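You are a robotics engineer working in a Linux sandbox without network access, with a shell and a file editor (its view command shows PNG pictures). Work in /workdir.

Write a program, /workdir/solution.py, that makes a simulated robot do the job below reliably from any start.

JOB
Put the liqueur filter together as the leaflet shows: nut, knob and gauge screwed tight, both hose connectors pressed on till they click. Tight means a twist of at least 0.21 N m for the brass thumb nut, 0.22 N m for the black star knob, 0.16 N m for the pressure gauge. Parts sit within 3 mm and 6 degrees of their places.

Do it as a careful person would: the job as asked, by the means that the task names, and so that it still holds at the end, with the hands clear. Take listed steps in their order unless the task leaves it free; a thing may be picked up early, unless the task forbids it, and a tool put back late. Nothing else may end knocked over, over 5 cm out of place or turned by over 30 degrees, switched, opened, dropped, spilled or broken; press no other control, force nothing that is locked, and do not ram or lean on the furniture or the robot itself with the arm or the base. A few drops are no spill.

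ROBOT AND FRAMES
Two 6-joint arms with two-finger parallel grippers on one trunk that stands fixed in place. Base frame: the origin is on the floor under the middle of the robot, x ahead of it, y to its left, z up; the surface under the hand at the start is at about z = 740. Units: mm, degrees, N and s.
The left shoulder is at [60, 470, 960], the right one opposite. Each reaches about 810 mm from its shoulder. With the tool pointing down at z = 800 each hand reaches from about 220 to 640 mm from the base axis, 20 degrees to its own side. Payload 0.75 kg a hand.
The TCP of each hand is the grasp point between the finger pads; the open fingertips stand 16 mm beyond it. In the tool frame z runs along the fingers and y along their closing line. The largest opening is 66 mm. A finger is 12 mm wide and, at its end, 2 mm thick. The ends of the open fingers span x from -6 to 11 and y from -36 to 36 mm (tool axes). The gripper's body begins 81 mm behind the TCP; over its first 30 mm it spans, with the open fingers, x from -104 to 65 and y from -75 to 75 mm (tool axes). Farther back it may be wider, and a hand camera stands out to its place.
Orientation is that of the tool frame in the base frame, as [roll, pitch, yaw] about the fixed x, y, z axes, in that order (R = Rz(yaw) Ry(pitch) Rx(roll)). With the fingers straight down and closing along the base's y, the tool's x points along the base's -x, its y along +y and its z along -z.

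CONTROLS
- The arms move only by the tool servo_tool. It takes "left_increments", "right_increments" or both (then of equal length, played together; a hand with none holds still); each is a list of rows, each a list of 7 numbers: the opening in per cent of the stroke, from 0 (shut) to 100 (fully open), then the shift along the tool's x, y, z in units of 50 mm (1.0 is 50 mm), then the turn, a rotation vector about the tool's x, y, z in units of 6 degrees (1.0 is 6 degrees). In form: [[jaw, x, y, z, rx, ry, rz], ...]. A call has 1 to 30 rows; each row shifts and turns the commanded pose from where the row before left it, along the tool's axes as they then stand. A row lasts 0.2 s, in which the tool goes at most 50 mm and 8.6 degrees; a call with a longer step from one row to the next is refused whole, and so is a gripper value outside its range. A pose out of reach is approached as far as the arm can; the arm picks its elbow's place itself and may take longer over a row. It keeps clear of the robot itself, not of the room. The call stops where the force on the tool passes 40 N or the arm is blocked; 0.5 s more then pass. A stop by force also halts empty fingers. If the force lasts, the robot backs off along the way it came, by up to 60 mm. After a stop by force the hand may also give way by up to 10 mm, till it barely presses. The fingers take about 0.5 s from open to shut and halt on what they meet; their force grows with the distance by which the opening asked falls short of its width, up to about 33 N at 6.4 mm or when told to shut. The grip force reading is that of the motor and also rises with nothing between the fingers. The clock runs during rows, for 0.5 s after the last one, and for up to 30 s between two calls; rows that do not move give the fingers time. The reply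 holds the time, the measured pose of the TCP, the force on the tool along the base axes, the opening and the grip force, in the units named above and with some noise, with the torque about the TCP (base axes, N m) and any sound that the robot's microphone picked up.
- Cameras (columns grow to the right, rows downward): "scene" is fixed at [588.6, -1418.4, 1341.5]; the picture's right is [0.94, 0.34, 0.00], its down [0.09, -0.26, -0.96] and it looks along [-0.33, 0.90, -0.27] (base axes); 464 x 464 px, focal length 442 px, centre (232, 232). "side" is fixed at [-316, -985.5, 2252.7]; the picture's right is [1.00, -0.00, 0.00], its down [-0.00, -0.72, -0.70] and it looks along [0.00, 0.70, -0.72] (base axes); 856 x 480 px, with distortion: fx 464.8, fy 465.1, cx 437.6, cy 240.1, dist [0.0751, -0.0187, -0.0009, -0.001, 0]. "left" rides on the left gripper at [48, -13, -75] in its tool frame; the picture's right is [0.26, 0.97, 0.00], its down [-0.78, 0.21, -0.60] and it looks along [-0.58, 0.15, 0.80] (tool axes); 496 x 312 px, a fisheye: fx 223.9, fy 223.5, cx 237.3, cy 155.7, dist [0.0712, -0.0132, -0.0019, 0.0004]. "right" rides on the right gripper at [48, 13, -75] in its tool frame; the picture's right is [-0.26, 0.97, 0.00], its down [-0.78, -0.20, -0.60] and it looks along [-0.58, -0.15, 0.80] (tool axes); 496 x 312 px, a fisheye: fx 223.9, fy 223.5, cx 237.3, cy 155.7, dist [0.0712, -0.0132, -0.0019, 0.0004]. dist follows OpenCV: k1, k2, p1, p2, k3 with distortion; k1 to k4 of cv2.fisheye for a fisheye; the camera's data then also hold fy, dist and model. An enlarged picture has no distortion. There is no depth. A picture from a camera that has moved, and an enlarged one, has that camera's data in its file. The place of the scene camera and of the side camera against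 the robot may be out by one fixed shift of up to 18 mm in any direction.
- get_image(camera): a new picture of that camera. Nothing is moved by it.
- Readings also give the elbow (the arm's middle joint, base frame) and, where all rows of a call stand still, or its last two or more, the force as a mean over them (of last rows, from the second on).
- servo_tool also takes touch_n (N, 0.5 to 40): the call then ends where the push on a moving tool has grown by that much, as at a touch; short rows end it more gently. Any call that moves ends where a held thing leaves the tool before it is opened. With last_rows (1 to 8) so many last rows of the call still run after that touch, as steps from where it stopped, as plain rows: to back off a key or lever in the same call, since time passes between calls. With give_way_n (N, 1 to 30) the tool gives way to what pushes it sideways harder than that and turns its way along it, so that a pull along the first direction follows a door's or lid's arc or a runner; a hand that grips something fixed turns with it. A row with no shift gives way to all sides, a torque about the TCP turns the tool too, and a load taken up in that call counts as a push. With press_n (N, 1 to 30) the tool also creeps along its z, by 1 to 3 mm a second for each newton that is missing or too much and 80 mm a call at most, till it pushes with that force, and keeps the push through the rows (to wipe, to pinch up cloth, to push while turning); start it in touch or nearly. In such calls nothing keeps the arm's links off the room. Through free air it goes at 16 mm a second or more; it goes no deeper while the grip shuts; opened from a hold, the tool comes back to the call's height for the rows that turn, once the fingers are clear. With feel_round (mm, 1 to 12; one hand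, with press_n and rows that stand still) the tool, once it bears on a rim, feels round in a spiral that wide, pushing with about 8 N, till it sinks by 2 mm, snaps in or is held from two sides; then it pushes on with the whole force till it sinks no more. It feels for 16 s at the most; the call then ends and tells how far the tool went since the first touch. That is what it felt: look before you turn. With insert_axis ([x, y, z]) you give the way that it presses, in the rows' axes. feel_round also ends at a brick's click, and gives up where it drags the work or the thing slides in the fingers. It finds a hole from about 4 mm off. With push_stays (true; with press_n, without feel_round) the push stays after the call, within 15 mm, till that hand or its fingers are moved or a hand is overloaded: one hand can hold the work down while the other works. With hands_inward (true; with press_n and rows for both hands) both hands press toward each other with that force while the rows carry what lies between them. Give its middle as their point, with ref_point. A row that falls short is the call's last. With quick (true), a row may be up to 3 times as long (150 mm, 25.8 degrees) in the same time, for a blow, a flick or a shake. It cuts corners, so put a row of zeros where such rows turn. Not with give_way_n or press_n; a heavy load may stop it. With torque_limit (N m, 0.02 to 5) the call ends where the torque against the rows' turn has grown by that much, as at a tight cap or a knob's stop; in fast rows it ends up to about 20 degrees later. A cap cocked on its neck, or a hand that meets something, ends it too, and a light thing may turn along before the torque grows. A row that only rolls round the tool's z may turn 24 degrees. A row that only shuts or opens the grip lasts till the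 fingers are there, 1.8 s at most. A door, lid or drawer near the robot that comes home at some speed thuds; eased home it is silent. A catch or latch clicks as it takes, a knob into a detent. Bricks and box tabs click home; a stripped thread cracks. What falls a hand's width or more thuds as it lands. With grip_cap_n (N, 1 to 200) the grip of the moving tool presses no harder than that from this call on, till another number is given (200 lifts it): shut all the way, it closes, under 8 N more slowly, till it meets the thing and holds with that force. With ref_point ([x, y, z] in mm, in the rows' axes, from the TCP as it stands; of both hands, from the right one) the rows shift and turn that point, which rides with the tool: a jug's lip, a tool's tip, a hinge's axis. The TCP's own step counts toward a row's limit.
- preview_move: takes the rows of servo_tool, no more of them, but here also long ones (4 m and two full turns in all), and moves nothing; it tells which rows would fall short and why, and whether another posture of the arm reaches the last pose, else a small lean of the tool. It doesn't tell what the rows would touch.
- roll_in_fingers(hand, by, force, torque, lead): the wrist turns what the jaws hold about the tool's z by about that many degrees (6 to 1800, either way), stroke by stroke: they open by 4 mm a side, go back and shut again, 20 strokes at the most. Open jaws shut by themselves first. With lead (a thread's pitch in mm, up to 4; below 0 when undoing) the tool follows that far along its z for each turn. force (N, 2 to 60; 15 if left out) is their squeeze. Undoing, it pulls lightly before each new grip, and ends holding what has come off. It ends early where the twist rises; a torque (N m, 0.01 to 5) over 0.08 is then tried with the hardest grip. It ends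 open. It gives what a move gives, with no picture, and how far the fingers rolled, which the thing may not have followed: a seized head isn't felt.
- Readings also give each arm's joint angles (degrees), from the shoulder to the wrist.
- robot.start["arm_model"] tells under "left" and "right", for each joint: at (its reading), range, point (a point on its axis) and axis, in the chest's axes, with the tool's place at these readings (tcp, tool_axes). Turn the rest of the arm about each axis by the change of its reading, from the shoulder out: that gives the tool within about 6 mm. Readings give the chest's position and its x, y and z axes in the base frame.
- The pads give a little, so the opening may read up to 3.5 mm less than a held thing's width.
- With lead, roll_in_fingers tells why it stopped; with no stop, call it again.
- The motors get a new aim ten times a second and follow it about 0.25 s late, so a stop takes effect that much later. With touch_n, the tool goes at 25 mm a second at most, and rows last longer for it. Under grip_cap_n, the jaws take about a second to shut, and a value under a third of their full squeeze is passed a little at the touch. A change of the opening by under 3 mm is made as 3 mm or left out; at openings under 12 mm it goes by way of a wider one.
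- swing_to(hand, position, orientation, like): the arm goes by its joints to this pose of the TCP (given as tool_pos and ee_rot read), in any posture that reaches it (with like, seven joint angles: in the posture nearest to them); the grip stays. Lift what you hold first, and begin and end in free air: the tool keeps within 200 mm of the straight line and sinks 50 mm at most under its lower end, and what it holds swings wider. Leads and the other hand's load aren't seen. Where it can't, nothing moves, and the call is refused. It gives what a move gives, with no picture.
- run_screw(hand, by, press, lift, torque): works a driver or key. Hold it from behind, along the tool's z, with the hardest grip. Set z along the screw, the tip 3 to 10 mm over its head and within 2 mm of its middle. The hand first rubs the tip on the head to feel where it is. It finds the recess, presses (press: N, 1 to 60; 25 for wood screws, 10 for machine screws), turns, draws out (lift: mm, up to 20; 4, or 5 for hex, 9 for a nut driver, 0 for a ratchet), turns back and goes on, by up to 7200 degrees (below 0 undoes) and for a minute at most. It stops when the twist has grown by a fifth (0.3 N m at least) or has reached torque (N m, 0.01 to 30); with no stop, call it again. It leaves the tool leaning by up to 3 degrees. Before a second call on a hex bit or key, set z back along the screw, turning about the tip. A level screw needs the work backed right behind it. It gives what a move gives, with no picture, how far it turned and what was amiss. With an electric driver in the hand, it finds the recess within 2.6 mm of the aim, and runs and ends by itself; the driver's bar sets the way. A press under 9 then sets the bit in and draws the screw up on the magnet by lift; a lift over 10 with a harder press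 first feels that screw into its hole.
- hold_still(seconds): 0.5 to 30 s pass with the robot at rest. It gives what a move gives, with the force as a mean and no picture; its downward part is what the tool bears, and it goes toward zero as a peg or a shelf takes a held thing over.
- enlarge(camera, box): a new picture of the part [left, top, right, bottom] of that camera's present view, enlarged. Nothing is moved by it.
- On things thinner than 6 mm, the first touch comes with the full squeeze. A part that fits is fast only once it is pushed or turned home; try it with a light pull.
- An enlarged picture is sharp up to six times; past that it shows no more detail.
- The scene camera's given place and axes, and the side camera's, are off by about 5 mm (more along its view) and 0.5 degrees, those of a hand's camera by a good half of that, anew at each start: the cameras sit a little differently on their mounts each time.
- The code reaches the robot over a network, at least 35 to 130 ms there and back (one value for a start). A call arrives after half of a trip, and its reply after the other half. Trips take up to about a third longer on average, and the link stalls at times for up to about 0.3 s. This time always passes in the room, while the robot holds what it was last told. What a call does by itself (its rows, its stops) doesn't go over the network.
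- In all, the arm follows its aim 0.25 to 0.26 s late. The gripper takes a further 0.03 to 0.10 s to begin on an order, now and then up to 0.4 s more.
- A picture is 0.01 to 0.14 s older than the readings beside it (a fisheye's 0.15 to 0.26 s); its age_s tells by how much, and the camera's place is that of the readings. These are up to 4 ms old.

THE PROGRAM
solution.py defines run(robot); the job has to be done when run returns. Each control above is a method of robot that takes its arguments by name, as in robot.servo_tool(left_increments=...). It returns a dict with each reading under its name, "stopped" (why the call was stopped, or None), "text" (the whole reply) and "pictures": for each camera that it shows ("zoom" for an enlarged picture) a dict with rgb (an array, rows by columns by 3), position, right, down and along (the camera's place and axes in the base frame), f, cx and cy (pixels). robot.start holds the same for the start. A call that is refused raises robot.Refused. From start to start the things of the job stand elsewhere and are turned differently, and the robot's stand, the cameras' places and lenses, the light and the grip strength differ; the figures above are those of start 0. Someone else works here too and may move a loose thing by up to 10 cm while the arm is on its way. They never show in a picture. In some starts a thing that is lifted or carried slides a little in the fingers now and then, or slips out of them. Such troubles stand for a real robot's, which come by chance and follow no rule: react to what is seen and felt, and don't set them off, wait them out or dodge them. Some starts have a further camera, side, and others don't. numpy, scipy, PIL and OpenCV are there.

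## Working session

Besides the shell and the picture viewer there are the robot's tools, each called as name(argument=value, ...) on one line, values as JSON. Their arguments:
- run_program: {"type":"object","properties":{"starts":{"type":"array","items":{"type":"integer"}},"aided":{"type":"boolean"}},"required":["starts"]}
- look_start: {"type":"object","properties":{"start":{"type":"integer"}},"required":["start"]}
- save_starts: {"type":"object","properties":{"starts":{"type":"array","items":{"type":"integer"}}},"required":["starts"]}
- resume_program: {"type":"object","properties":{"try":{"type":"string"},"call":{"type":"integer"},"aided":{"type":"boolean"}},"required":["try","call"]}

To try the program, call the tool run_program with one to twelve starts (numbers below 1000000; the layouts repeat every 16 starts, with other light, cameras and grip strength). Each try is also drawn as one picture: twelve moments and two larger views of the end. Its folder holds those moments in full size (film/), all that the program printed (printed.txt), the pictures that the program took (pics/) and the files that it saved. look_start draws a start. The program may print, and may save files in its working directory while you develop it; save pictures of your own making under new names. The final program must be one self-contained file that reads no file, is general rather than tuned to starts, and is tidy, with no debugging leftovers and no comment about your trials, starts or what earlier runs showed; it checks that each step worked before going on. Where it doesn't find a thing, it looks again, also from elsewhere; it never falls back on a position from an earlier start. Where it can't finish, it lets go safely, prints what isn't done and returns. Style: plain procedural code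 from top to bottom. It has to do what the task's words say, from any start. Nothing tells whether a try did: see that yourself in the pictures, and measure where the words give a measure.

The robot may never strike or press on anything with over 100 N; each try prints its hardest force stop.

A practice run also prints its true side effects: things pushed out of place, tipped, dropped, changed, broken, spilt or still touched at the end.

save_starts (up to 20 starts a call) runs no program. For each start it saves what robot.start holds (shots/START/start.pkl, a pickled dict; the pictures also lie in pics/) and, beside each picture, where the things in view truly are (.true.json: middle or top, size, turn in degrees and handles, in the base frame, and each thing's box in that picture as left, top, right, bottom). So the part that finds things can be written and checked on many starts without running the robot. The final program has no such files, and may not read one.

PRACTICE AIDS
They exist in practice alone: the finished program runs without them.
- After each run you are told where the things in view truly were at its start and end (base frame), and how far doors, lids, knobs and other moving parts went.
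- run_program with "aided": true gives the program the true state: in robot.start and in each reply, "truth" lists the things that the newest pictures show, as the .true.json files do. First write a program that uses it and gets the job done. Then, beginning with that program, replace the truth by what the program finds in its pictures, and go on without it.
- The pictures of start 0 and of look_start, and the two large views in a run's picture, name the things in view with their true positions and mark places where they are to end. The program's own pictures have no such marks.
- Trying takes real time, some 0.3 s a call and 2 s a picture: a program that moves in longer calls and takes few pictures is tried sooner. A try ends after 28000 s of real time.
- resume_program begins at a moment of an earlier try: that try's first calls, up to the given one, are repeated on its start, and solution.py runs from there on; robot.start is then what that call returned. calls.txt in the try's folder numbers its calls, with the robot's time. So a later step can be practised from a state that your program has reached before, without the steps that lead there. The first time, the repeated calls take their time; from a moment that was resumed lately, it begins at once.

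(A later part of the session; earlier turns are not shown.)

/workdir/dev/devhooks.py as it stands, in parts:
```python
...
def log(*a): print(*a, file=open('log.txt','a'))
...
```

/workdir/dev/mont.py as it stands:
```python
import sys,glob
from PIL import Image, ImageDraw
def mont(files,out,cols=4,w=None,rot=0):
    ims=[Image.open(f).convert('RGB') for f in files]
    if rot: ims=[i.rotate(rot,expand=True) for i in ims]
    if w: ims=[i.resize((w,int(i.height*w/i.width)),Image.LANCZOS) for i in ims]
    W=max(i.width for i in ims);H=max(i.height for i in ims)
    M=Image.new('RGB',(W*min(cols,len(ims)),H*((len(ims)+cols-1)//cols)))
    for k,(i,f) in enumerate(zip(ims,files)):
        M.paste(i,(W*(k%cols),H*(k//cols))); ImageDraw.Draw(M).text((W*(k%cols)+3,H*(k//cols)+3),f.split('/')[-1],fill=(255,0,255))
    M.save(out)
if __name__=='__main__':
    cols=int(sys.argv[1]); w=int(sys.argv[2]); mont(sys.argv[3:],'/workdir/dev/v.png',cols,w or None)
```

```bash
cd /workdir; sed -n "826,900p" runs/035_start131/log.txt | grep -v "^TWIST" | cut -c1-150 | sed 's/<screw<fit_in//; s/<tighten<screw/<t/'; grep -c . runs/035_start131/log.txt
```

```text
  863 1407s l creep<thread_on<put_on r6 P[67.2 31.7 34.6] F[-3.  2.  3.] Tz-0.05 w38.1  
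  864 1423s l feel_for_hole<thread_on<put_on r3 P[66.4 30.7 29. ] F[-1.  1.  8.] Tz-0.05 w38.5 row 3 (left hand): it sank and bears again, or is held 
PUT True 28.6 drop 2
TRUE pressure gauge [66.3 31.9 31. ] tilt 0 yaw -136.0 base [468.0, -63.0, 819.0] 11.0
  866 1424s l set_jaw<let_go<set_on r3 T[65.  38.9 63.4] F[-4.  3.  0.] Tz0.02 w49.5  
  867 1426s l glide<rise<let_go r5 T[64.2 40.  95.2] F[-0.  0. -1.] Tz-0.01 w49.5  
STATE on11 call 867
TURN left 45 615.0 657.0
  868 1428s l travel<reach_round<screw r7 T[ 81.   80.7 109.7] F[ 5. -4. -1.] Tz-0.02 w56.3  
BASE (array([473.2, -56.9, 740.8]), np.float64(12.1), array([-0.,  0.])) ([468.0, -63.0, 819.0], 11.0)
  870 1430s l glide<reach_round<screw r6 T[72.6 56.3 81. ] F[-5.  3.  1.] Tz0.01 w56.3  
PIN pressure gauge m0.54 s0.82 (array([0.1, 0. , 4. ]), np.float64(0.1)) err[ 4.   6.2 -1. ] tilt 0.1/0 true on base [66.5 32.9 47. ]
  872 1432s l glide<reach_round<screw r7 T[70.9 40.1 59.5] F[-4.  4.  1.] Tz-0.01 w56.3  
  873 1434s l set_jaw r3 T[70.7 39.6 59.5] F[-5.  4.  1.] Tz-0.02 w49.5  
  874 1436s l turn r6 T[62.7 39.  58.3] F[ 4. -3. -1.] Tz0.03 w49.5  
  875 1437s l steer<settle<screw r2 T[62.7 38.1 59.1] F[ 3. -3. -2.] Tz0.02 w49.5  
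  876 1438s l set_jaw r3 T[62.5 38.3 59.4] F[ 4. -4. -0.] Tz-0.01 w38.5  
  877 1439s l weigh r1 T[62.6 38.4 59.2] F[ 7. -7.  0.] Tz0.02 w38.5  
  878 1441s l turn r8 T[68.1 38.9 59.9] F[-2.  4.  5.] Tz0.02 w38.5  
  879 1442s l weigh r1 T[68.3 38.7 59.9] F[-0.  2.  1.] Tz0.01 w38.5  
  880 1443s l set_jaw r3 T[68.1 38.4 60.2] F[-0.  0.  1.] Tz0.00 w49.5  
  881 1445s l turn r6 T[59.8 38.9 58.6] F[ 4. -3. -3.] Tz0.05 w49.5  
  882 1446s l settle r3 T[62.  40.4 58.5] F[ 0.  0. -0.] Tz0.02 w49.5  
  883 1447s l steer<settle<screw r2 T[61.4 38.5 59.7] F[0. 1. 0.] Tz-0.00 w49.5  
  884 1448s l steer<settle<screw r2 T[63.  38.5 60.5] F[-1.  0.  1.] Tz-0.03 w49.5  
  885 1450s l set_jaw r3 T[62.8 38.1 60.9] F[ 1. -0.  0.] Tz-0.09 w38.5  
  886 1450s l weigh r1 T[62.9 38.1 60.8] F[0. 0. 5.] Tz-0.03 w38.5  
  887 1455s l turn r8 T[68.3 38.5 60.9] F[-3.  2.  4.] Tz0.31 w38.5  
  888 1455s l weigh r1 T[68.2 38.4 61. ] F[-4.  3.  1.] Tz0.33 w38.5  
  889 1457s l set_jaw r3 T[68.5 37.4 61.8] F[-0.  0.  0.] Tz0.05 w49.5  
  890 1459s l turn r6 T[60.6 37.8 60.3] F[ 4. -3. -2.] Tz0.03 w49.5  
  891 1460s l settle r3 T[61.6 38.4 60.4] F[0. 1. 0.] Tz0.02 w49.5  
  892 1461s l steer<settle<screw r2 T[61.8 38.2 60.6] F[ 1.  1. -1.] Tz0.02 w49.3  
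  893 1462s l set_jaw r3 T[62.4 38.5 60.4] F[0. 1. 1.] Tz-0.10 w38.5  
  894 1463s l weigh r1 T[62.4 38.5 60.4] F[0. 1. 5.] Tz-0.19 w38.5  
  895 1467s l turn r8 T[68.  38.5 60.5] F[-1. -0.  5.] Tz0.01 w38.3  
  896 1468s l weigh r1 T[68.  38.5 60.6] F[-3.  2.  1.] Tz0.29 w38.3  
  897 1469s l set_jaw r3 T[65.9 39.8 57.7] F[-4.  3.  1.] Tz0.02 w49.3  
  898 1471s l turn r6 T[59.3 40.2 55.4] F[ 3. -4. -1.] Tz0.01 w49.3  
  899 1472s l settle r3 T[60.4 38.7 58.1] F[ 4. -3. -2.] Tz-0.03 w49.3  
  900 1473s l settle r3 T[62.4 38.8 58.9] F[ 1. -1. -2.] Tz-0.01 w49.3  
  901 1474s l steer<settle<screw r2 T[62.8 37.3 60.3] F[ 1. -0. -1.] Tz0.02 w49.3  
  902 1475s l set_jaw r3 T[63.  37.5 60.3] F[ 2. -2. -0.] Tz-0.01 w38.5  
  903 1476s l weigh r1 T[63.  37.6 60.2] F[ 4. -3.  1.] Tz-0.07 w38.5  
  904 1480s l turn r8 T[67.5 38.4 59.8] F[-4.  4.  4.] Tz-0.00 w38.5  
  905 1481s l weigh r1 T[67.5 38.5 59.9] F[-6.  6.  1.] Tz0.15 w38.5  
  906 1482s l set_jaw r3 T[67.7 37.1 60.7] F[-3.  2.  1.] Tz0.02 w48.4  
  907 1484s l turn r6 T[62.  36.9 59. ] F[ 4. -3. -2.] Tz0.02 w48.4  
  908 1485s l steer<settle<screw r2 T[62.3 36.7 59.8] F[ 3. -3. -2.] Tz0.00 w48.4  
  909 1486s l steer<settle<screw r2 T[62.3 37.3 59.4] F[ 4. -2. -2.] Tz0.01 w48.4  
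  910 1488s l set_jaw r3 T[62.6 37.5 59.5] F[ 4. -2. -0.] Tz-0.05 w38.5  
  911 1488s l weigh r1 T[62.8 37.7 59.5] F[ 7. -6.  0.] Tz0.03 w38.5  
  912 1491s l turn r7 T[67.4 38.3 59.3] F[ 2. -1.  0.] Tz0.04 w38.5 row 7 (left hand): the torque grew by the amount asked; the commanded
  913 1492s l turn<t r1 T[67.5 38.5 59.3] F[-3.  3.  2.] Tz-0.11 w38.5  
TIGHT False 4 0.08
  915 1493s l weigh r1 T[67.4 38.4 59.4] F[-6.  3.  0.] Tz0.02 w38.5  
  916 1495s l set_jaw r3 T[68.5 36.7 60.8] F[-1.  0. -0.] Tz-0.00 w48.4  
  917 1497s l turn r7 T[66.5 34.6 67.1] F[ 4. -3. -2.] Tz-0.04 w48.4  
  918 1498s l settle r3 T[64.7 37.9 62.6] F[ 2. -1. -0.] Tz0.01 w48.4  
  919 1499s l settle r3 T[61.7 38.9 60.4] F[-1.  2.  0.] Tz0.00 w48.4  
  920 1500s l set_jaw r3 T[62.1 39.2 60.4] F[-2.  3. -0.] Tz-0.02 w38.5  
  921 1501s l weigh r1 T[62.1 39.  60.4] F[-1.  3.  4.] Tz-0.01 w38.5  
  922 1502s l turn<t r1 T[62.2 39.2 60.4] F[-1.  0.  3.] Tz0.00 w38.5  
  924 1503s l turn<t r1 T[62.5 39.3 60.3] F[-2.  1.  4.] Tz0.01 w38.5  
  926 1504s l turn<t r1 T[63.  39.3 60.3] F[-3.  3.  3.] Tz-0.00 w38.5  
  928 1505s l turn<t r1 T[63.4 39.5 60.3] F[-3.  2.  4.] Tz0.02 w38.5  
1814
```

```bash
cd /workdir; for s in 63 65 66 112 93 119 131 68 70 74 75 78; do echo "== $s: $(grep -E '^TURN|DONE (8|10|11) ' runs/035_start$s/log.txt | awk '{if($1=="TURN")printf "%s/%s/%d ",substr($2,1,1),$3,$5-$4; else printf "[%s] ",$NF}')"; done
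```

```text
== 63: r/0/336 [824] r/0/336 [1120] r/16/111 [1415] 
== 65: r/0/336 [850] r/0/336 [1104] r/8/51 [1534] 
== 66: l/0/336 [813] l/0/336 [1105] r/34/69 [1483] 
== 112: l/0/336 [823] l/0/336 [1111] l/8/90 [1379] 
== 93: l/0/339 [703] l/0/339 [939] l/16/111 [1191] 
== 119: l/0/336 [1025] l/0/339 [1311] l/16/111 [1549] 
== 131: r/8/204 [930] r/8/162 [1338] l/45/42 l/45/33 l/45/39 [2117] 
== 68: r/8/192 r/0/336 [779] r/8/201 [1226] r/16/111 [1558] 
== 70: r/0/336 [714] r/8/243 r/8/243 r/8/243 [1166] l/34/54 [1535] 
== 74: l/0/339 [738] l/8/237 [1314] l/16/111 [1632] 
== 75: r/8/129 [1031] r/16/129 [1647] r/16/111 [1923] 
== 78: l/0/336 [809] l/8/207 [1296] l/16/111 [1542] 
```

```bash
cd /workdir; f=runs/035_start70/log.txt; for n in $(grep -n "isn't between" $f | cut -d: -f1); do sed -n "$((n-22)),$((n))p" $f | cut -c1-150 | sed 's/<screw<fit_in//; s/<tighten<screw/<t/'; echo; done
```

```text
TWIST 0.11 q6 0.08 hand -67.7 T [ 0.17 -0.12  0.11] F [-3.3 -5.5  0.3] 
  661 1000s r weigh r1 T[ -0.3   2.5 171.6] F[2. 4. 5.] Tz-0.07 w36.7  
  662 1001s r set_jaw r3 T[ -0.2   2.  176.1] F[-2. -3.  0.] Tz-0.05 w45.8  
  664 1009s r turn r33 T[  0.7   0.1 180. ] F[-4. -5. -0.] Tz0.04 w45.8  
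  665 1010s r settle r3 T[  1.6   2.4 175.7] F[1. 1. 1.] Tz0.05 w45.8  
  666 1011s r settle r3 T[ -0.5   0.8 167. ] F[1. 1. 1.] Tz-0.05 w45.8  
  667 1012s r settle r3 T[  2.6   0.2 173.5] F[-4. -5. -1.] Tz0.04 w45.8  
  668 1013s r settle r3 T[  2.5   1.2 170.2] F[4. 5. 0.] Tz-0.00 w45.8  
  669 1015s r set_jaw r3 T[  2.3   1.  170.2] F[ 1.  2. -1.] Tz0.02 w37.0  
  670 1016s r weigh r1 T[  2.3   0.8 170.2] F[-3. -4. -1.] Tz0.01 w37.0  
  672 1027s r turn r41 T[ -0.6   3.  168.8] F[-3. -3.  1.] Tz-0.06 w37.0  
TWIST 0.07 q6 0.05 hand -67.6 T [0.17 0.01 0.07] F [-2.7 -3.4  0.6] 
  673 1028s r weigh r1 T[ -0.5   3.2 168.8] F[1. 3. 2.] Tz0.00 w37.0  
  674 1029s r set_jaw r3 T[ -1.    3.1 166.5] F[3. 4. 1.] Tz-0.01 w46.0  
  676 1037s r turn r33 T[  1.4   0.5 168.9] F[-2. -2. -0.] Tz0.05 w46.0  
  677 1038s r settle r3 T[  0.2   0.5 167.9] F[ 2.  4. -1.] Tz0.02 w46.0  
  678 1039s r settle r3 T[ -0.    1.1 170. ] F[ 0.  0. -1.] Tz0.04 w46.0  
  679 1040s r steer<settle<screw r2 T[  3.4   1.7 178.2] F[1. 0. 1.] Tz0.01 w46.0  
  680 1041s r steer<settle<screw r2 T[  3.3   1.2 176.7] F[1. 2. 0.] Tz0.01 w46.0  
  681 1042s r steer<settle<screw r2 T[  1.9  -0.  178. ] F[-5. -4. -1.] Tz-0.00 w46.0  
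  682 1043s r steer<settle<screw r2 T[  2.3   0.8 178. ] F[-1. -2. -1.] Tz0.03 w46.0  
  683 1045s r set_jaw r3 T[  8.3  -3.  182. ] F[-2. -4.  3.] Tz0.03 w0.0  
TROUBLE it isn't between the fingers screw<fit_in

BASE (array([397.7, -18.1, 739.9]), np.float64(0.9), array([-0.,  0.])) ([399.0, -15.0, 819.0], 1.0)
  695 1061s r glide<reach_round<screw r6 T[ -0.3  -6.7 189.4] F[2. 3. 1.] Tz0.02 w51.9  
PIN black star knob m0.58 s0.84 (array([-0.1,  0.6, -0.5]), np.float64(0.5)) err[-1.5 -2.4 -1. ] tilt 0.5/0 true on base [  0.   0. 156.]
  697 1064s r glide<reach_round<screw r7 T[ -0.2  -2.  175.3] F[-0. -0.  1.] Tz0.06 w51.9  
  698 1066s r set_jaw r3 T[  0.3  -1.4 175.6] F[-0. -0.  1.] Tz-0.01 w45.1  
  699 1068s r turn r11 T[  2.6   0.7 174.5] F[-4. -5. -2.] Tz0.05 w45.1  
  700 1069s r settle r3 T[  3.6   1.8 174.1] F[-0. -1.  0.] Tz-0.02 w45.1  
  701 1071s r settle r3 T[ -0.8  -0.4 165.5] F[ 1.  1. -1.] Tz-0.05 w45.1  
  702 1072s r settle r3 T[  0.8   1.3 166.1] F[4. 6. 0.] Tz0.01 w45.1  
  703 1073s r set_jaw r3 T[  0.4   0.7 166.9] F[2. 3. 0.] Tz0.09 w37.0  
  704 1074s r weigh r1 T[  0.4   0.6 166.9] F[-0.  1.  2.] Tz0.06 w37.0  
  706 1087s r turn r41 T[ -0.3   1.  165.6] F[-1. -1.  4.] Tz-0.06 w36.7  
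TWIST 0.12 q6 0.06 hand -67.4 T [ 0.07 -0.41  0.12] F [-0.8 -1.2  3.6] 
  707 1088s r weigh r1 T[ -0.4   1.  165.7] F[-3. -3.  0.] Tz0.00 w36.7  
  708 1089s r set_jaw r3 T[ -1.4   0.4 160. ] F[ 2.  3. -1.] Tz-0.05 w45.8  
  710 1097s r turn r33 T[  4.1  -4.7 163.8] F[-3. -5. -1.] Tz0.06 w46.0  
  711 1098s r settle r3 T[  2.2  -4.1 165.7] F[-4. -6. -7.] Tz-0.00 w46.0  
  712 1099s r settle r3 T[ -0.6   2.4 174.8] F[ 4.  5. -0.] Tz0.03 w45.8  
  713 1100s r settle r3 T[ -0.8   2.1 175.1] F[-2. -3. -1.] Tz0.04 w45.8  
  714 1101s r steer<settle<screw r2 T[  0.8   2.6 178.7] F[0. 2. 1.] Tz0.00 w45.8  
  715 1102s r steer<settle<screw r2 T[  1.    0.9 178. ] F[-4. -5. -0.] Tz-0.00 w45.8  
  716 1104s r set_jaw r3 T[  4.2  -0.4 181.3] F[-1. -2.  1.] Tz0.05 w0.0  
TROUBLE it isn't between the fingers screw<fit_in
```

```bash
cd /workdir; f=runs/035_start68/log.txt; for n in $(grep -n "isn't between" $f | cut -d: -f1); do sed -n "$((n-30)),$((n+10))p" $f | cut -c1-170 | sed 's/<screw<fit_in//; s/<tighten<screw/<t/'; echo; done
```

```text
  390 581s r travel<hover<set_on r6 P[ -3.6   1.5 169.5] F[-4. -4. -2.] Tz0.05 w31.0  
HAND True m0.51 s0.87 G[ 3.1  0.  16.2] ax[-0.18  0.   -0.98] err[-0.7  2.5 -1.1] tilt 0.2/0 true on base [ -3.1   0.5 177. ]
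  392 583s r glide<line_up<put_on r4 P[  0.2  -2.5 167.5] F[5. 5. 0.] Tz0.03 w31.0  
  393 584s r steer<line_up<put_on r2 P[  0.6  -1.4 167.7] F[ 4.  5. -0.] Tz0.07 w31.0  
  394 585s r creep<line_up<put_on r4 P[  0.3  -0.9 164.1] F[4. 5. 1.] Tz0.06 w31.0  
  395 586s r creep<line_up<put_on r3 P[  0.5  -0.9 160.6] F[5. 5. 0.] Tz0.01 w31.0  
  396 590s r glide<lower<slide_down r17 P[  1.9  -0.5 130.7] F[1. 1. 0.] Tz0.01 w31.0  
  397 592s r creep<line_up<thread_on r5 P[  2.1  -0.3 125.5] F[1. 1. 1.] Tz0.04 w31.0  
  398 593s r creep<line_up<thread_on r3 P[  1.4  -0.  122.6] F[1. 0. 0.] Tz0.00 w31.0  
  399 594s r creep<line_up<thread_on r3 P[  0.9   0.1 119.2] F[1. 0. 0.] Tz0.01 w31.0  
  400 597s r creep<thread_on<put_on r9 P[  0.5  -0.2 108.5] F[0. 1. 1.] Tz0.02 w31.0  
  401 598s r glide<lower<slide_down r4 P[  0.2   0.4 108.2] F[ 1.  1. -0.] Tz0.00 w31.0  
PUT True 107.5 drop 4
TRUE brass thumb nut [  1.    0.2 109.5] tilt 1 yaw -99.0 base [451.0, -33.0, 819.0] -100.0
  403 599s r set_jaw<let_go<set_on r3 T[  0.7   0.2 129.8] F[2. 2. 0.] Tz-0.00 w41.9  
  404 601s r glide<rise<let_go r6 T[  1.4  -0.2 193.3] F[ 1.  1. -1.] Tz-0.07 w41.9  
STATE on8 call 404
TURN right 8 411.0 603.0
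  405 604s r travel<reach_round<screw r9 T[  8.9  -5.9 188.7] F[5. 5. 0.] Tz-0.05 w48.0  
BASE (array([449.3, -31.1, 740. ]), np.float64(-99.4), array([-0., -0.])) ([451.0, -33.0, 819.0], -100.0)
  407 606s r glide<reach_round<screw r6 T[  3.7  -4.8 148.4] F[-1. -2.  0.] Tz-0.04 w48.0  
PIN brass thumb nut m0.58 s0.82 (array([-0.3,  0.2,  3.5]), np.float64(0.2)) err[-1.4  2.2 -2. ] tilt 0.2/0 true on base [ -0.   0. 114.]
  409 608s r glide<reach_round<screw r6 T[  0.    1.  124.6] F[-1. -1.  1.] Tz-0.02 w48.0  
  410 609s r set_jaw r3 T[ -0.8   1.5 123.1] F[0. 0. 1.] Tz-0.00 w41.0  
  411 612s r turn r15 T[ -6.7  -1.5 123.4] F[-7. -4.  1.] Tz0.11 w41.9  
  412 614s r settle r3 T[ -3.7   2.7 122.4] F[ 3.  3. -1.] Tz0.05 w41.1  
  413 615s r settle r3 T[ -3.1   5.3 129. ] F[ 1.  2. -3.] Tz0.03 w42.2  
  414 616s r settle r3 T[ -3.1   5.3 129.1] F[ 2.  1. -3.] Tz-0.05 w42.2  
  415 617s r settle r3 T[ -3.8   5.9 137.1] F[-4. -4. -0.] Tz-0.06 w41.0  
  416 618s r set_jaw r3 T[ -0.1   4.2 136.2] F[-3. -5.  6.] Tz-0.05 w5.4  
TROUBLE it isn't between the fingers screw<fit_in
  417 620s r bear<relax<free_hands r5 T[ -0.    4.2 136.3] F[-2. -3.  3.] Tz-0.00 w5.4  
  418 621s r bear<relax<free_hands r4 T[  0.1   4.1 136.3] F[-1. -1. -1.] Tz-0.01 w5.4  
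  419 623s r set_jaw<free_hands r3 T[ -0.4   4.4 136.4] F[ 4.  3. -0.] Tz0.04 w14.4  
  420 624s r travel<look_down_on<find_base r13 T[ 16.1 -17.5 179.6] F[-3. -4. -1.] Tz0.05 w14.4 row 5 (right hand): the force on the tool passed its limit at 40 N (the re
TROUBLE the arm was stopped on its way travel<look_down_on<find_base
  421 626s r bear<relax<free_hands r4 T[ 17.8 -17.6 176.6] F[-2. -2. -0.] Tz0.01 w14.4  
  422 627s r glide<leave<free_hands r5 T[ 19.6 -18.4 215.7] F[-4. -4. -1.] Tz-0.02 w14.4  
  423 629s r travel<look_down_on<find_base r8 T[ 33.8 -53.3 288.2] F[4. 5. 2.] Tz-0.07 w14.4  
  424 631s r set_jaw<look_down_on<find_base r3 T[ 33.8 -53.5 288.6] F[2. 3. 0.] Tz-0.03 w65.9  
  426 633s r travel<look_down_on<sightings_of r4 T[  5.2  -9.6 258. ] F[-3. -4. -1.] Tz-0.01 w65.9  
```

```bash
cd /workdir; cat > dev/m1.py <<'E'
import sys,re,glob
for f in sys.argv[2:]:
    L=open(f'/workdir/runs/{f}/log.txt').read().split('\n'); seq=[]; cur=[]; turn=''; idle=[]
    for l in L:
        if l.startswith('TURN'): turn=l; seq=[]; idle=[]
        m=re.match(r'TWIST (\S+) q6 (\S+) hand (\S+).*yaw (\S+) z (\S+) base (\S+)',l)
        if m: cur.append([float(v) for v in m.groups()])
        elif l.startswith('TWIST'): idle.append(float(l.split()[1]))
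        if l.startswith('TIGHT'): seq.append((l,cur)); cur=[]
        if l.startswith('DONE') and l.split()[1] in sys.argv[1].split(','):
            print(f,turn,len(seq),'strokes; idle',' '.join('%d'%(100*v) for v in idle[:12]))
            for t,c in seq[-3:]:
                if c: print('   ',t[6:],'|',' '.join('%d/%d'%(100*r[0],100*r[1]) for r in c[-9:]),'| hand %.0f part %.0f base %.0f z %.0f'%(c[-1][2]-c[0][2],c[-1][3]-c[0][3],c[-1][5]-c[0][5],c[-1][4]),'rel',(c[-1][3]-c[-1][5])%360)
E
python3 dev/m1.py 11 035_start{63,65,66,112,93,119,131,68,70,74,75,78}
```

```text
035_start63 TURN right 16 510.0 621.0 7 strokes; idle 10 7 14 12 12 9 8 16
    False 18 0.1 | 24/17 22/31 25/17 22/28 26/27 27/36 26/34 | hand -8 part -7 base 0 z 782 rel 288.0
    True 74 0.1 | 28/28 30/30 31/31 34/31 35/28 | hand -6 part -5 base 0 z 782 rel 281.0
    True 74 0.1 | 33/20 28/23 49/42 53/47 | hand -5 part -2 base 0 z 782 rel 277.0
035_start65 TURN right 8 564.0 615.0 3 strokes; idle 7 8 10 10 11 8 6 7 10 9 11 9
    False 18 0.09 | 17/22 18/21 21/22 22/26 22/28 20/22 26/27 | hand -8 part -8 base 0 z 782 rel 24.0
    True 56 0.09 | 31/26 33/31 33/28 | hand -4 part -3 base 0 z 782 rel 19.0
    True 55 0.09 | 35/30 36/30 | hand -2 part -2 base 0 z 782 rel 15.0
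035_start66 TURN right 34 483.0 552.0 6 strokes; idle 1 3 5 6 7 3 5 7 7 3 8 4
    False 73 0.05 | 8/-15 9/-20 7/-24 9/-18 10/-18 4/-21 7/-17 8/-21 8/-21 | hand -41 part -41 base 0 z 783 rel 48.0
    True 71 0.05 | 30/24 27/14 30/15 35/15 | hand -4 part -4 base 0 z 782 rel 126.0
    True 74 0.05 | 35/9 34/5 | hand -2 part -2 base 0 z 782 rel 122.0
035_start112 TURN left 8 525.0 615.0 3 strokes; idle 5 3 2 4 3 9 8 4 6 3 4
    False 9 0.04 | 21/20 21/21 21/23 | hand -2 part -3 base 0 z 782 rel 286.0
    True 74 0.04 | 24/22 28/28 30/24 | hand -4 part -4 base 0 z 782 rel 280.0
    True 74 0.04 | 31/24 38/37 | hand -2 part -2 base 0 z 782 rel 276.0
035_start93 TURN left 16 510.0 621.0 2 strokes; idle 8 2 7 7 4 3 4 5 7
    True 26 0.06 | 21/15 28/18 32/21 31/23 | hand -5 part -5 base 0 z 782 rel 27.0
    True 75 0.06 | 34/30 37/36 | hand -2 part 358 base 0 z 782 rel 24.0
035_start119 TURN left 16 510.0 621.0 2 strokes; idle 10 13 10 12 5 15 10 10 11
    True 52 0.1 | 28/21 27/20 30/22 28/21 32/19 34/22 32/20 38/26 34/22 | hand -12 part -11 base 0 z 782 rel 133.0
    True 75 0.1 | 35/24 48/41 | hand -2 part 0 base 0 z 782 rel 130.0
035_start131 TURN left 45 618.0 657.0 2 strokes; idle 
    True 43 0.08 | 32/7 28/5 28/12 35/18 42/23 | hand -8 part -4 base 0 z 782 rel 169.0
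    True 44 0.08 | 44/18 28/-6 34/6 33/6 | hand -6 part 0 base 0 z 782 rel 169.0
035_start68 TURN right 16 510.0 621.0 6 strokes; idle 4 10 7 12 0 8 10 9 5
    False 75 0.09 | 9/5 9/3 6/-17 6/-8 8/-7 3/-10 1/-19 1/-19 0/-21 | hand -42 part -42 base 0 z 784 rel 346.0
    True 29 0.09 | 20/8 23/11 27/16 28/17 27/15 34/22 28/16 33/21 34/19 | hand -15 part -14 base 0 z 782 rel 164.0
    True 74 0.09 | 35/19 34/18 | hand -2 part -2 base 0 z 782 rel 161.0
035_start70 TURN left 34 594.0 648.0 4 strokes; idle 12 9 11 9 12 13 14 14 10 10 7 12
    False 58 0.12 | 7/-10 10/11 7/14 7/11 12/16 14/12 11/11 12/16 10/10 | hand -36 part -35 base 0 z 784 rel 345.0
    True 42 0.11 | 27/13 32/12 35/21 35/19 | hand -5 part -5 base 0 z 782 rel 136.0
    True 58 0.11 | 35/10 34/23 | hand -2 part -2 base 0 z 782 rel 132.0
035_start74 TURN left 16 510.0 621.0 7 strokes; idle 5 7 9 8 10 10 7 7 11
    False 7 0.08 | 28/28 33/30 | hand -2 part -2 base 0 z 782 rel 120.0
    True 75 0.08 | 30/37 33/42 32/36 | hand -2 part -2 base 0 z 782 rel 118.0
    True 74 0.08 | 35/26 36/25 | hand -2 part -2 base 0 z 782 rel 115.0
035_start75 TURN right 16 510.0 621.0 2 strokes; idle 7 8 11 11 7 13 9 11 10
    True 64 0.09 | 21/27 25/15 24/19 23/27 28/31 28/24 24/26 32/34 37/40 | hand -12 part -11 base 0 z 782 rel 64.0
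    True 74 0.09 | 32/21 35/24 36/26 | hand -4 part -3 base 0 z 782 rel 58.0
035_start78 TURN left 16 510.0 621.0 2 strokes; idle 9 3 6 8 3 9 8 9 8
    True 39 0.08 | 28/13 32/16 31/14 32/13 32/21 | hand -6 part -6 base 0 z 782 rel 285.0
    True 75 0.08 | 38/42 36/23 | hand -2 part -2 base 0 z 782 rel 281.0
```

```bash
cd /workdir; f=runs/035_start63/log.txt; n=$(grep -n "slipped out" $f | head -1 | cut -d: -f1); sed -n "$((n-12)),$((n+32))p" $f | cut -c1-170; grep -n -B6 -A8 "bell m0.05" $f | cut -c1-170
cat > dev/m2.py <<'E'
import sys,glob,pickle
run,name=sys.argv[1:3]; last=None
for f in sorted(glob.glob(f'/workdir/runs/{run}/o*.p')):
    D=pickle.load(open(f,'rb'))
    for t in D['truth']:
        if t['name']==name:
            s=(t['centre'],t.get('tilt'),t['yaw'])
            if last is None or max(abs(a-b) for a,b in zip(s[0],last[0]))>2: print(prev if last else '', '->', f[-15:],s); last=s
            prev=f[-15:]
E
cd dev; python3 m2.py 035_start63 "clear filter bell"
```

```text
TRUE blue spacer disc [ 1.  0. 92.] tilt 0 yaw -71.0 base [348.0, -27.0, 819.0] 178.0
DONE 7 blue spacer disc 575
STATE 8 call 409
PLAN brass thumb nut right lean 0.0 z10.0 open 52 cost 1.1 stop None
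  410 580s l travel<park<take_turn r18 T[  97.1 -527.7  271.6] F[ 2. -0.  0.] Tz-0.05 w51.8  
  411 584s r travel<close_in<take r15 T[-40.9 185.   93.4] F[-2. -2.  0.] Tz0.03 w52.0  
LOOK brass thumb nut m0.67 s0.85 moved[ 0.7 -0.3 -0.9] err[ 2.6 -5.1  0.1] tilt 0.2/0 true on base [-39.7 191.7  15. ]
  413 586s r glide<close_in<take r6 T[-39.8 188.1  49.2] F[0. 1. 1.] Tz0.02 w52.0  
LOOK brass thumb nut m0.60 s0.77 moved[-0.   0.1  0.4] err[ 2.5 -5.   0.4] tilt 0.1/0 true on base [-39.7 191.7  15. ]
  415 588s r glide<close_in<take r6 T[-40.6 187.9  31.1] F[0. 0. 1.] Tz0.03 w52.0  
  416 590s r set_jaw<take<deliver r4 T[-40.6 187.9  31.1] F[-0.  0.  1.] Tz0.02 w30.5  
  417 592s r glide<take<deliver r7 P[-38.7 190.3  19.1] F[-0.  0. -3.] Tz-0.02 w30.6  
TROUBLE it slipped out of the fingers send<glide<rise
SLIP stopped in row 6 (right hand): the held thing left the tool; the commanded pose is now the measured one 0.0 None [ 384. -223.  823.]
  419 595s r set_jaw<free_hands r3 T[-39.7 188.7  82.6] F[-0. -0. -0.] Tz-0.02 w10.0  
  420 597s r glide<leave<free_hands r7 T[-39.2 190.7 145.3] F[-0.  0. -1.] Tz-0.04 w10.0  
  421 599s r travel<look_down_on<find_base r9 T[  8.9  45.  328.3] F[-3. -4. -2.] Tz-0.02 w10.0  
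  422 601s r set_jaw<look_down_on<find_base r3 T[  9.1  44.6 328.4] F[-2. -3. -1.] Tz-0.03 w66.0  
  424 603s r travel<look_down_on<look_round r7 T[-37.7 214.6 296.1] F[3. 2. 1.] Tz0.05 w66.0  
  426 607s r travel<look_down_on<look_round r14 T[-77.4 130.3 277.7] F[-3. -4. -1.] Tz-0.07 w66.0  
FOUND brass thumb nut [ 383. -226.  756.] [0. 0. 1.]
PLAN brass thumb nut right lean 0.0 z10.0 open 52 cost 1.2 stop None
  428 612s r travel<close_in<take r16 T[-44.7 189.4  98.4] F[ 2.  3. -1.] Tz0.06 w52.0  
LOOK brass thumb nut m0.66 s0.84 moved[ 0.4 -1.  -0.2] err[ 2.2 -5.7  0.3] tilt 0.2/0 true on base [-39.8 192.7  15. ]
  430 614s r glide<close_in<take r7 T[-43.4 192.5  48.1] F[0. 0. 1.] Tz0.07 w52.0  
LOOK brass thumb nut m0.00 s0.00 GONE
  432 616s r glide<close_in<take r6 T[-42.2 194.2  94.9] F[-0.  0. -2.] Tz0.02 w52.0  
  433 618s r travel<look_down_on<look_round r8 T[-35.7 217.6 296.6] F[-0.  0. -2.] Tz0.01 w52.0  
  434 619s r set_jaw<look_down_on<look_round r3 T[-35.7 217.4 296.8] F[ 0.  0. -2.] Tz0.00 w66.0  
  436 623s r travel<look_down_on<look_round r14 T[-79.6 134.  276.9] F[-3. -3. -1.] Tz-0.01 w66.0  
FOUND brass thumb nut [ 367. -315.  756.] [-0.  0.  1.]
PLAN brass thumb nut right lean 0.0 z10.0 open 52 cost 1.2 stop None
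  438 628s r travel<close_in<take r19 T[-33.7 278.7  96.9] F[ 2.  2. -1.] Tz0.06 w52.0  
LOOK brass thumb nut m0.69 s0.88 moved[ 0.4 -0.8 -0.1] err[ 0.7 -4.8  0.4] tilt 0.2/0 true on base [-28.9 283.2  15. ]
  440 630s r glide<close_in<take r6 T[-31.4 282.3  48.3] F[0. 0. 1.] Tz0.03 w52.0  
LOOK brass thumb nut m0.61 s0.79 moved[0.2 0.  0.1] err[ 0.9 -4.8  0.5] tilt 0.8/0 true on base [-28.9 283.2  15. ]
  442 632s r glide<close_in<take r6 T[-34.4 281.9  31. ] F[ 1. -0.  1.] Tz-0.01 w52.0  
  443 633s r steer<settle<close_in r2 T[-33.3 282.4  30.5] F[ 0. -1.  1.] Tz-0.03 w52.0  
  444 635s r set_jaw<take<deliver r4 T[-33.3 282.2  30.5] F[ 1. -1.  1.] Tz-0.02 w30.4  
  445 637s r glide<take<deliver r7 P[-32.7 282.3  22.8] F[ 0. -0. -2.] Tz-0.05 w30.4  
  446 638s r glide<rise<lift_clear r6 P[-33.9 281.7  67.4] F[-0. -0. -2.] Tz-0.05 w30.4  
HAND True m0.41 s0.74 G[ 1.1 -0.6 14.9] ax[ 0.    0.02 -1.  ] err[ 1.1 -4.6 -1. ] tilt 1.5/1 true on base [-31.9 282.1  75. ]
  449 642s r travel<hover<set_on r15 P[  1.9   1.6 165.8] F[-3. -4. -1.] Tz0.07 w30.2  
BASE (array([353.8, -31.4, 739.8]), np.float64(176.5), array([-0., -0.])) ([348.0, -27.0, 819.0], 178.0)
  451 644s r travel<hover<set_on r3 P[ -0.2   0.8 170.4] F[-3. -4. -1.] Tz0.06 w30.2  
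523-  574 839s r steer<settle<close_in r2 T[-177.8  154.9  126. ] F[-3. -2.  1.] Tz0.08 w48.2  
524-  575 840s r set_jaw<take<deliver r4 T[-178.4  155.4  125.9] F[-2. -1.  0.] Tz-0.01 w0.0  
525-  576 842s r set_jaw<take<deliver r3 T[-178.4  155.3  125.9] F[-2. -1.  0.] Tz-0.00 w47.6  
526-  577 844s r glide<leave<take r7 T[-176.1  159.2  188. ] F[-0.  0. -1.] Tz-0.04 w47.6  
527-PLAN clear filter bell right lean 10.0 z103.0 open 48 cost 0.4 stop None
528-  578 846s r travel<close_in<take r7 T[-176.6  167.   190.5] F[4. 3. 0.] Tz0.01 w47.6  
529:LOOK clear filter bell m0.05 s0.18 GONE
530-  580 848s r glide<close_in<take r3 T[-177.1  167.1  190.4] F[-1. -0.  0.] Tz0.05 w47.6  
531-  581 850s r travel<look_down_on<look_round r6 T[-185.1  200.2  282.4] F[-5. -3. -1.] Tz0.03 w47.6  
532-  582 851s r set_jaw<look_down_on<look_round r3 T[-184.9  199.3  283.7] F[-5. -3. -2.] Tz0.04 w65.6  
533-  584 855s r travel<look_down_on<look_round r16 T[-118.3  127.4  270.5] F[-2. -2. -0.] Tz-0.01 w65.6  
534-FOUND clear filter bell [ 522. -129.  769.] [ 0.02  1.   -0.  ]
535-PLAN clear filter bell left lean 45.0 z105.5 open 48 cost 8.3 stop None
536-  586 865s r travel<park<take_turn r13 T[ 33.1 471.6 271.1] F[ 2. -1.  1.] Tz0.03 w65.6  
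537-  587 870s l travel<close_in<take r22 T[-134.9   -0.4   75.5] F[-3.  3.  1.] Tz0.05 w47.9  
 -> 63/o0091_look.p ([518.0, -191.0, 804.0], 0, -71.0)
63/o0568_look.p -> 63/o0579_look.p ([518.0, -123.0, 769.0], 90, 0.0)
63/o0590_look.p -> 63/o0601_hand.p ([518.0, -115.0, 790.0], 68, -38.0)
63/o0601_hand.p -> 63/o0604_base.p ([185.0, -69.0, 973.0], 2, 175.0)
63/o0604_base.p -> 63/o0606_hand.p ([350.0, -28.0, 968.0], 1, 176.0)
63/o0606_hand.p -> 63/o0624_base.p ([347.0, -26.0, 830.0], 1, 175.0)
```

```bash
cd /workdir; f=runs/035_start63/log.txt; sed -n "508,526p" $f | cut -c1-190; cd dev; python3 mont.py 3 420 ../runs/035_start63/o056[68]_look.jpg ../runs/035_start63/o0579_look.jpg; grep -E "^ *5(69|7[0-6])" ../runs/035_start63/calls.txt | cut -c1-200
```

```text
BASE (array([353.4, -31.3, 740.1]), np.float64(176.6), array([ 0., -0.])) ([348.0, -27.0, 819.0], 178.0)
PIN brass thumb nut m0.53 s0.71 (array([-0.1,  0.1, -0.8]), np.float64(1.8)) err[ 5.4 -4.2 -0.3] tilt 1.8/0 true on base [  0.   0. 108.]
TRUE brass thumb nut [  0.    0.  101.5] tilt 0 yaw 133.0 base [348.0, -27.0, 819.0] 178.0
DONE 8 brass thumb nut 824
STATE 9 call 564
PLAN clear filter bell right lean 5.0 z103.0 open 48 cost 0.2 stop None
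  565 829s r travel<close_in<take r22 T[-175.4  156.1  190. ] F[-4. -2. -1.] Tz0.07 w48.2  
LOOK clear filter bell m0.53 s0.78 moved[0.4 0.  0.2] err[ 2.9 -6.6  0.7] tilt 0.2/0 true on base [-175.6  158.    64. ]
  567 831s r glide<close_in<take r6 T[-179.1  157.5  143.4] F[ 0. -0.  1.] Tz-0.08 w48.2  
LOOK clear filter bell m0.52 s0.79 moved[ 0.1 -0.1  0.2] err[ 3.  -6.7  0.9] tilt 0.3/0 true on base [-175.6  158.    64. ]
  569 834s r glide<close_in<take r7 T[-176.8  155.2  121.9] F[1. 0. 2.] Tz0.03 w48.2  
  570 835s r settle<close_in<take r3 T[-176.5  154.6  125. ] F[-4. -2.  0.] Tz0.04 w48.2  
  571 836s r steer<settle<close_in r2 T[-176.5  154.5  125.4] F[-4. -2. -0.] Tz0.03 w48.2  
  572 837s r steer<settle<close_in r2 T[-177.9  153.8  125.6] F[-3. -1.  1.] Tz-0.03 w48.2  
  573 838s r steer<settle<close_in r2 T[-178.   153.8  125.6] F[-2. -2.  0.] Tz0.06 w48.2  
  574 839s r steer<settle<close_in r2 T[-177.8  154.9  126. ] F[-3. -2.  1.] Tz0.08 w48.2  
  575 840s r set_jaw<take<deliver r4 T[-178.4  155.4  125.9] F[-2. -1.  0.] Tz-0.01 w0.0  
  576 842s r set_jaw<take<deliver r3 T[-178.4  155.3  125.9] F[-2. -1.  0.] Tz-0.00 w47.6  
  577 844s r glide<leave<take r7 T[-176.1  159.2  188. ] F[-0.  0. -1.] Tz-0.04 w47.6  
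569 833.5 s servo_tool
570 834.7 s servo_tool
571 835.7 s servo_tool
572 836.8 s servo_tool
573 837.8 s servo_tool
574 838.8 s servo_tool
575 840.4 s servo_tool
576 841.8 s servo_tool
```

View /workdir/dev/v.png

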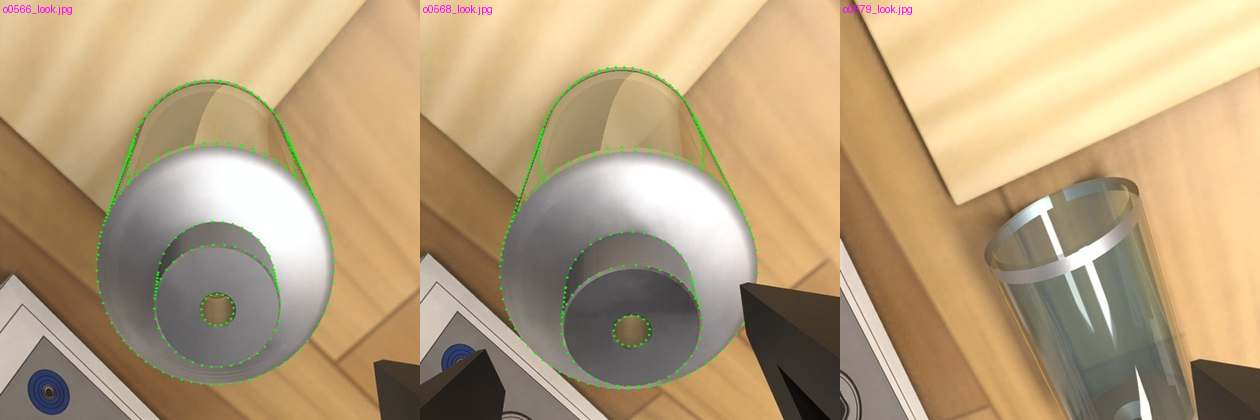

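```bash
cd /workdir; f=runs/035_start78/log.txt; n=$(grep -n "PUT False" $f | head -1 | cut -d: -f1); sed -n "$((n-24)),$((n+12))p" $f | cut -c1-165; grep PLAN $f | sed -n 2,4p
```

```text
  135 185s l glide<rise<lift_clear r6 P[ -14.1 -278.7   61.9] F[ 0. -0. -2.] Tz0.03 w42.4  
HAND True m0.41 s0.73 G[ 2.4 -0.1 12.3] ax[-0.09 -0.   -1.  ] err[ 5.7 -3.8 -1.5] tilt 1.4/0 true on base [ -13.5 -279.2   69. ]
  138 189s l travel<hover<set_on r15 P[ 24.7   3.8 168.3] F[-3.  4. -1.] Tz0.02 w41.6  
BASE (array([423.6,  30.3, 739.9]), np.float64(166.8), array([-0., -0.])) ([419.0, 33.0, 819.0], 167.0)
  140 190s l travel<hover<set_on r3 P[ -1.2  -1.6 169.6] F[-3.  4. -1.] Tz-0.03 w41.6  
HAND True m0.35 s0.68 G[ 2.6 -0.  12. ] ax[-0.09 -0.01 -1.  ] err[ 5.  -3.2 -0.1] tilt 0.3/1 true on base [ -0.5  -2.2 175. ]
  142 192s l steer<line_up<put_on r2 P[ -0.3   0.4 169.6] F[-4.  5. -1.] Tz-0.05 w41.6  
  143 193s l creep<line_up<put_on r5 P[ -2.4   1.9 167.6] F[ 0. -0.  0.] Tz0.03 w41.6  
  144 194s l creep<line_up<put_on r4 P[ -2.3   1.7 161.4] F[ 1. -2.  1.] Tz0.03 w41.6  
  145 196s l steer<line_up<put_on r2 P[  0.9   1.8 160. ] F[-2.  1. -0.] Tz-0.00 w41.6  
  146 196s l steer<line_up<put_on r2 P[  0.1   0.6 160.1] F[-1.  1. -0.] Tz0.02 w41.6  
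  147 200s l glide<lower<slide_down r14 P[ -1.2   0.9 129.6] F[ 0. -0.  1.] Tz0.04 w41.6  
  148 202s l creep<line_up<thread_on r5 P[ -1.    0.7 124.1] F[0. 0. 1.] Tz-0.00 w41.6  
  149 203s l creep<line_up<thread_on r3 P[ -1.1   0.8 120.3] F[2. 0. 1.] Tz0.03 w41.6  
  150 204s l steer<line_up<thread_on r2 P[  1.   -0.8 117.3] F[-2.  4.  0.] Tz0.06 w41.6  
  151 205s l steer<line_up<thread_on r2 P[  0.9  -0.7 117.3] F[-2.  2.  1.] Tz0.05 w41.6  
  152 206s l steer<line_up<thread_on r2 P[  0.1   1.8 117.2] F[1. 0. 2.] Tz0.03 w41.6  
  153 207s l steer<line_up<thread_on r2 P[  0.6   1.5 117.4] F[-2.  2.  0.] Tz-0.04 w41.6  
  154 209s l creep<thread_on<put_on r9 P[  0.1   1.4 116.9] F[ 0. -0. -1.] Tz0.03 w41.5 row 7 (left hand): the force on the tool changed by as much as was asked; the
  155 210s l creep<thread_on<put_on r6 P[  0.5   0.8 116.3] F[0. 2. 2.] Tz0.02 w41.6  
  156 231s l feel_for_hole<thread_on<put_on r3 P[ 2.9  5.9 60. ] F[1. 1. 8.] Tz0.02 w41.5  {'the left tool went since the first touch': [-3.7, -4.7, -4.3]}
  157 233s l bear<relax<feel_for_hole r7 P[ 2.8  6.  59.9] F[-8.  9.  2.] Tz0.04 w41.5  
  158 235s l bear<relax<feel_for_hole r5 P[ 3.1  5.7 60. ] F[-0.  0.  5.] Tz0.03 w41.5  
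  159 236s l bear<relax<feel_for_hole r5 P[ 1.9  5.4 62. ] F[ 1. -1. -0.] Tz0.05 w41.5  
PUT False 62.1 drop 38
TRUE blue spacer disc [ 0.  0. 63.] tilt 2 yaw 176.0 base [416.0, 29.0, 819.0] 170.0
  161 240s l glide<rise<set_on r13 P[  3.6   4.2 167.7] F[-2.  3. -1.] Tz0.03 w41.5  
  163 242s l travel<hover<set_on r6 P[ 72.4  41.9 202.8] F[ 4. -5.  1.] Tz0.04 w41.6  
BASE None ([416.0, 29.0, 819.0], 170.0)
TROUBLE the base is gone hover<set_on<deliver
  165 243s l glide<rise<lift_clear r4 P[ 72.6  40.7 221.2] F[-0.  1. -2.] Tz-0.02 w41.6  
  166 247s l travel<put_down<free_hands r16 P[ -18.5 -272.9   50.8] F[-3.  1.  1.] Tz-0.07 w41.5  
  167 249s l glide<put_down<free_hands r7 P[ -16.4 -276.    16.4] F[ 0. -0.  1.] Tz-0.00 w41.5  
  168 250s l steer<settle<put_down r2 P[ -15.4 -277.9   14.9] F[-0.  0.  1.] Tz0.03 w41.5  
  169 252s l glide<lower<put_down r9 P[ -15.2 -278.5    8.3] F[-3.  0.  8.] Tz-0.05 w41.5 row 9 (left hand): the force on the tool changed by as much as was asked; t
  170 254s l glide<lower<put_down r8 P[ -15.2 -278.4    8.4] F[-0. -1.  5.] Tz-0.01 w41.5 row 7 (left hand): the force on the tool changed by as much as was asked; t
  171 256s l set_jaw<let_go<put_down r3 T[ -16.7 -277.1   25.5] F[ 0. -0.  0.] Tz0.01 w51.5  
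PLAN blue spacer disc left lean 5.0 z8.0 open 64 cost 3.1 stop None
PLAN blue spacer disc left lean 5.0 z8.0 open 64 cost 4.0 stop None
PLAN brown filter pad left lean 5.0 z8.0 open 64 cost 2.6 stop None
```

```bash
cd /workdir; f=runs/035_start75/log.txt; n=$(grep -n "could not be picked" $f | head -1 | cut -d: -f1); sed -n "$((n-42)),$((n+25))p" $f | grep -vE "travel<|glide<close" | cut -c1-165
```

```text
  672 1064s r glide<take<deliver r7 P[-112.8   75.7   27.8] F[ 6.  3. -3.] Tz-0.01 w56.1  
  673 1066s r glide<rise<lift_clear r6 P[-109.7   78.6   56.4] F[ 0.  0. -3.] Tz-0.02 w56.1  
HAND True m0.33 s0.60 G[-3.9 -0.6  8.4] ax[0.87 0.   0.49] err[ 0.1  2.5 -1.7] tilt 91.7/92 true on base [-129.6   27.6   56. ]
  677 1078s r glide<put_down<deliver r6 P[ 15.6 330.9  38.3] F[-2. -1. -0.] Tz-0.03 w56.1  
  678 1079s r steer<settle<put_down r2 P[ 15.3 330.6  38.3] F[-0. -1. -2.] Tz-0.01 w56.1  
  679 1080s r steer<settle<put_down r2 P[ 16.3 330.9  38. ] F[-1. -1. -0.] Tz-0.04 w56.1  
  680 1083s r glide<lower<put_down r12 P[ 17.3 331.8  26.7] F[ 0.  0. -1.] Tz-0.03 w56.1  
  681 1085s r set_jaw<let_go<put_down r3 T[-14.3 376.9  35.8] F[-1.  0.  1.] Tz-0.03 w65.9  
  682 1086s r glide<rise<let_go r5 T[-13.9 378.   79.5] F[-0. -0. -2.] Tz0.02 w65.9  
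PLAN clear filter bell right lean 40.0 z105.5 open 48 cost 5.2 stop None
LOOK clear filter bell m0.27 s0.58 moved[-7.3 -2.3 -3.1] err[ 3.7  0.7 -3.5] tilt 90.2/90 true on base [ -6.8 380.4  29. ]
LOOK clear filter bell m0.19 s0.55 moved[-7.1 11.8  0.7] err[-3.4 12.5 -2.8] tilt 88.9/90 true on base [ -6.8 380.4  29. ]
PLAN clear filter bell right lean 40.0 z105.5 open 48 cost 5.2 stop None
LOOK clear filter bell m0.31 s0.72 moved[  7.9 -11.2   1.3] err[ 4.5  1.3 -1.5] tilt 90.3/90 true on base [ -6.8 380.4  29. ]
PLAN clear filter bell right lean 40.0 z105.5 open 48 cost 5.2 stop None
LOOK clear filter bell m0.29 s0.63 moved[-0.4 -0.7 -2. ] err[ 4.2  0.5 -3.5] tilt 90.1/90 true on base [ -6.8 380.4  29. ]
LOOK clear filter bell m0.16 s0.45 moved[-9.2 14.7 -0.1] err[-5.1 15.3 -3.6] tilt 90.6/90 true on base [ -6.8 380.4  29. ]
PLAN clear filter bell right lean 45.0 z105.5 open 48 cost 5.4 stop None
LOOK clear filter bell m0.27 s0.70 moved[  9.5 -14.2   2. ] err[ 4.4  1.1 -1.6] tilt 90.4/90 true on base [ -6.8 380.4  29. ]
PLAN clear filter bell right lean 40.0 z105.5 open 48 cost 5.2 stop None
LOOK clear filter bell m0.25 s0.58 moved[-10.3  17.2  -1.3] err[-5.9 18.3 -2.9] tilt 90.0/90 true on base [ -6.8 380.4  29. ]
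PLAN clear filter bell right lean 40.0 z105.5 open 48 cost 5.3 stop None
LOOK clear filter bell m0.30 s0.70 moved[ 10.6 -17.3   1.2] err[ 4.7  1.  -1.7] tilt 90.3/90 true on base [ -6.8 380.4  29. ]
PLAN clear filter bell right lean 40.0 z105.5 open 48 cost 5.2 stop None
LOOK clear filter bell m0.25 s0.60 moved[-9.5 15.5 -0.4] err[-4.8 16.5 -2.1] tilt 88.9/90 true on base [ -6.8 380.4  29. ]
TROUBLE it could not be picked up take<deliver<fit_in
  715 1165s r bear<relax<free_hands r4 T[-73.7 470.   72.3] F[ 3. -1. -2.] Tz0.05 w48.0  
  716 1167s r glide<leave<free_hands r7 T[-73.  472.2 141.4] F[ 2. -0. -2.] Tz-0.02 w48.0  
  718 1172s r set_jaw<look_down_on<find_base r3 T[ 42.7  88.2 346.2] F[ 0. -0. -2.] Tz-0.05 w65.9  
PLAN clear filter bell right lean 40.0 z105.5 open 48 cost 5.2 stop None
LOOK clear filter bell m0.27 s0.68 moved[  9.4 -15.4   0.5] err[ 4.7  1.1 -1.7] tilt 90.2/90 true on base [ -6.8 380.4  29. ]
PLAN clear filter bell right lean 40.0 z105.5 open 48 cost 5.2 stop None
LOOK clear filter bell m0.28 s0.61 moved[-0.4 -0.7 -1.8] err[ 4.2  0.4 -3.5] tilt 90.0/90 true on base [ -6.8 380.4  29. ]
LOOK clear filter bell m0.19 s0.52 moved[-0.6  0.2  0.6] err[ 3.6  0.6 -2.9] tilt 90.7/90 true on base [ -6.8 380.4  29. ]
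  729 1195s r settle<close_in<take r3 T[-43.3 428.5  31.5] F[ 1. -0.  1.] Tz0.02 w48.0  
  730 1197s r set_jaw<take<deliver r4 T[-43.3 428.5  31.5] F[-0. -0.  1.] Tz0.02 w27.2  
  731 1199s r glide<take<deliver r6 P[ 25.8 334.6  35.5] F[ 3. -1. -4.] Tz-0.02 w27.2  
  732 1200s r glide<rise<lift_clear r6 P[ 30.5 334.5  76.2] F[ 2. -0. -3.] Tz-0.07 w27.2  
HAND True m0.26 s0.70 G[33.  -0.6 50. ] ax[-0.64 -0.   -0.77] err[ 3.2 -0.4 -3.2] tilt 90.9/91 true on base [  0.4 379.1  77. ]
BASE (array([456.6, -14.6, 741. ]), np.float64(174.4), array([-0.,  0.])) ([456.0, -16.0, 819.0], 174.0)
HAND True m0.31 s0.70 G[33.  -0.6 50. ] ax[-0.64  0.   -0.77] err[ 1.   0.5 -0.7] tilt 0.5/0 true on base [ -6.8  -2.7 228. ]
  739 1215s r glide<lower<slide_down r22 P[  0.5  -0.5 131.4] F[ 0.  0. -0.] Tz-0.02 w27.2  
  740 1216s r creep<line_up<put_on r5 P[  0.6  -1.3 125.9] F[ 0. -0. -1.] Tz0.03 w27.2  
```

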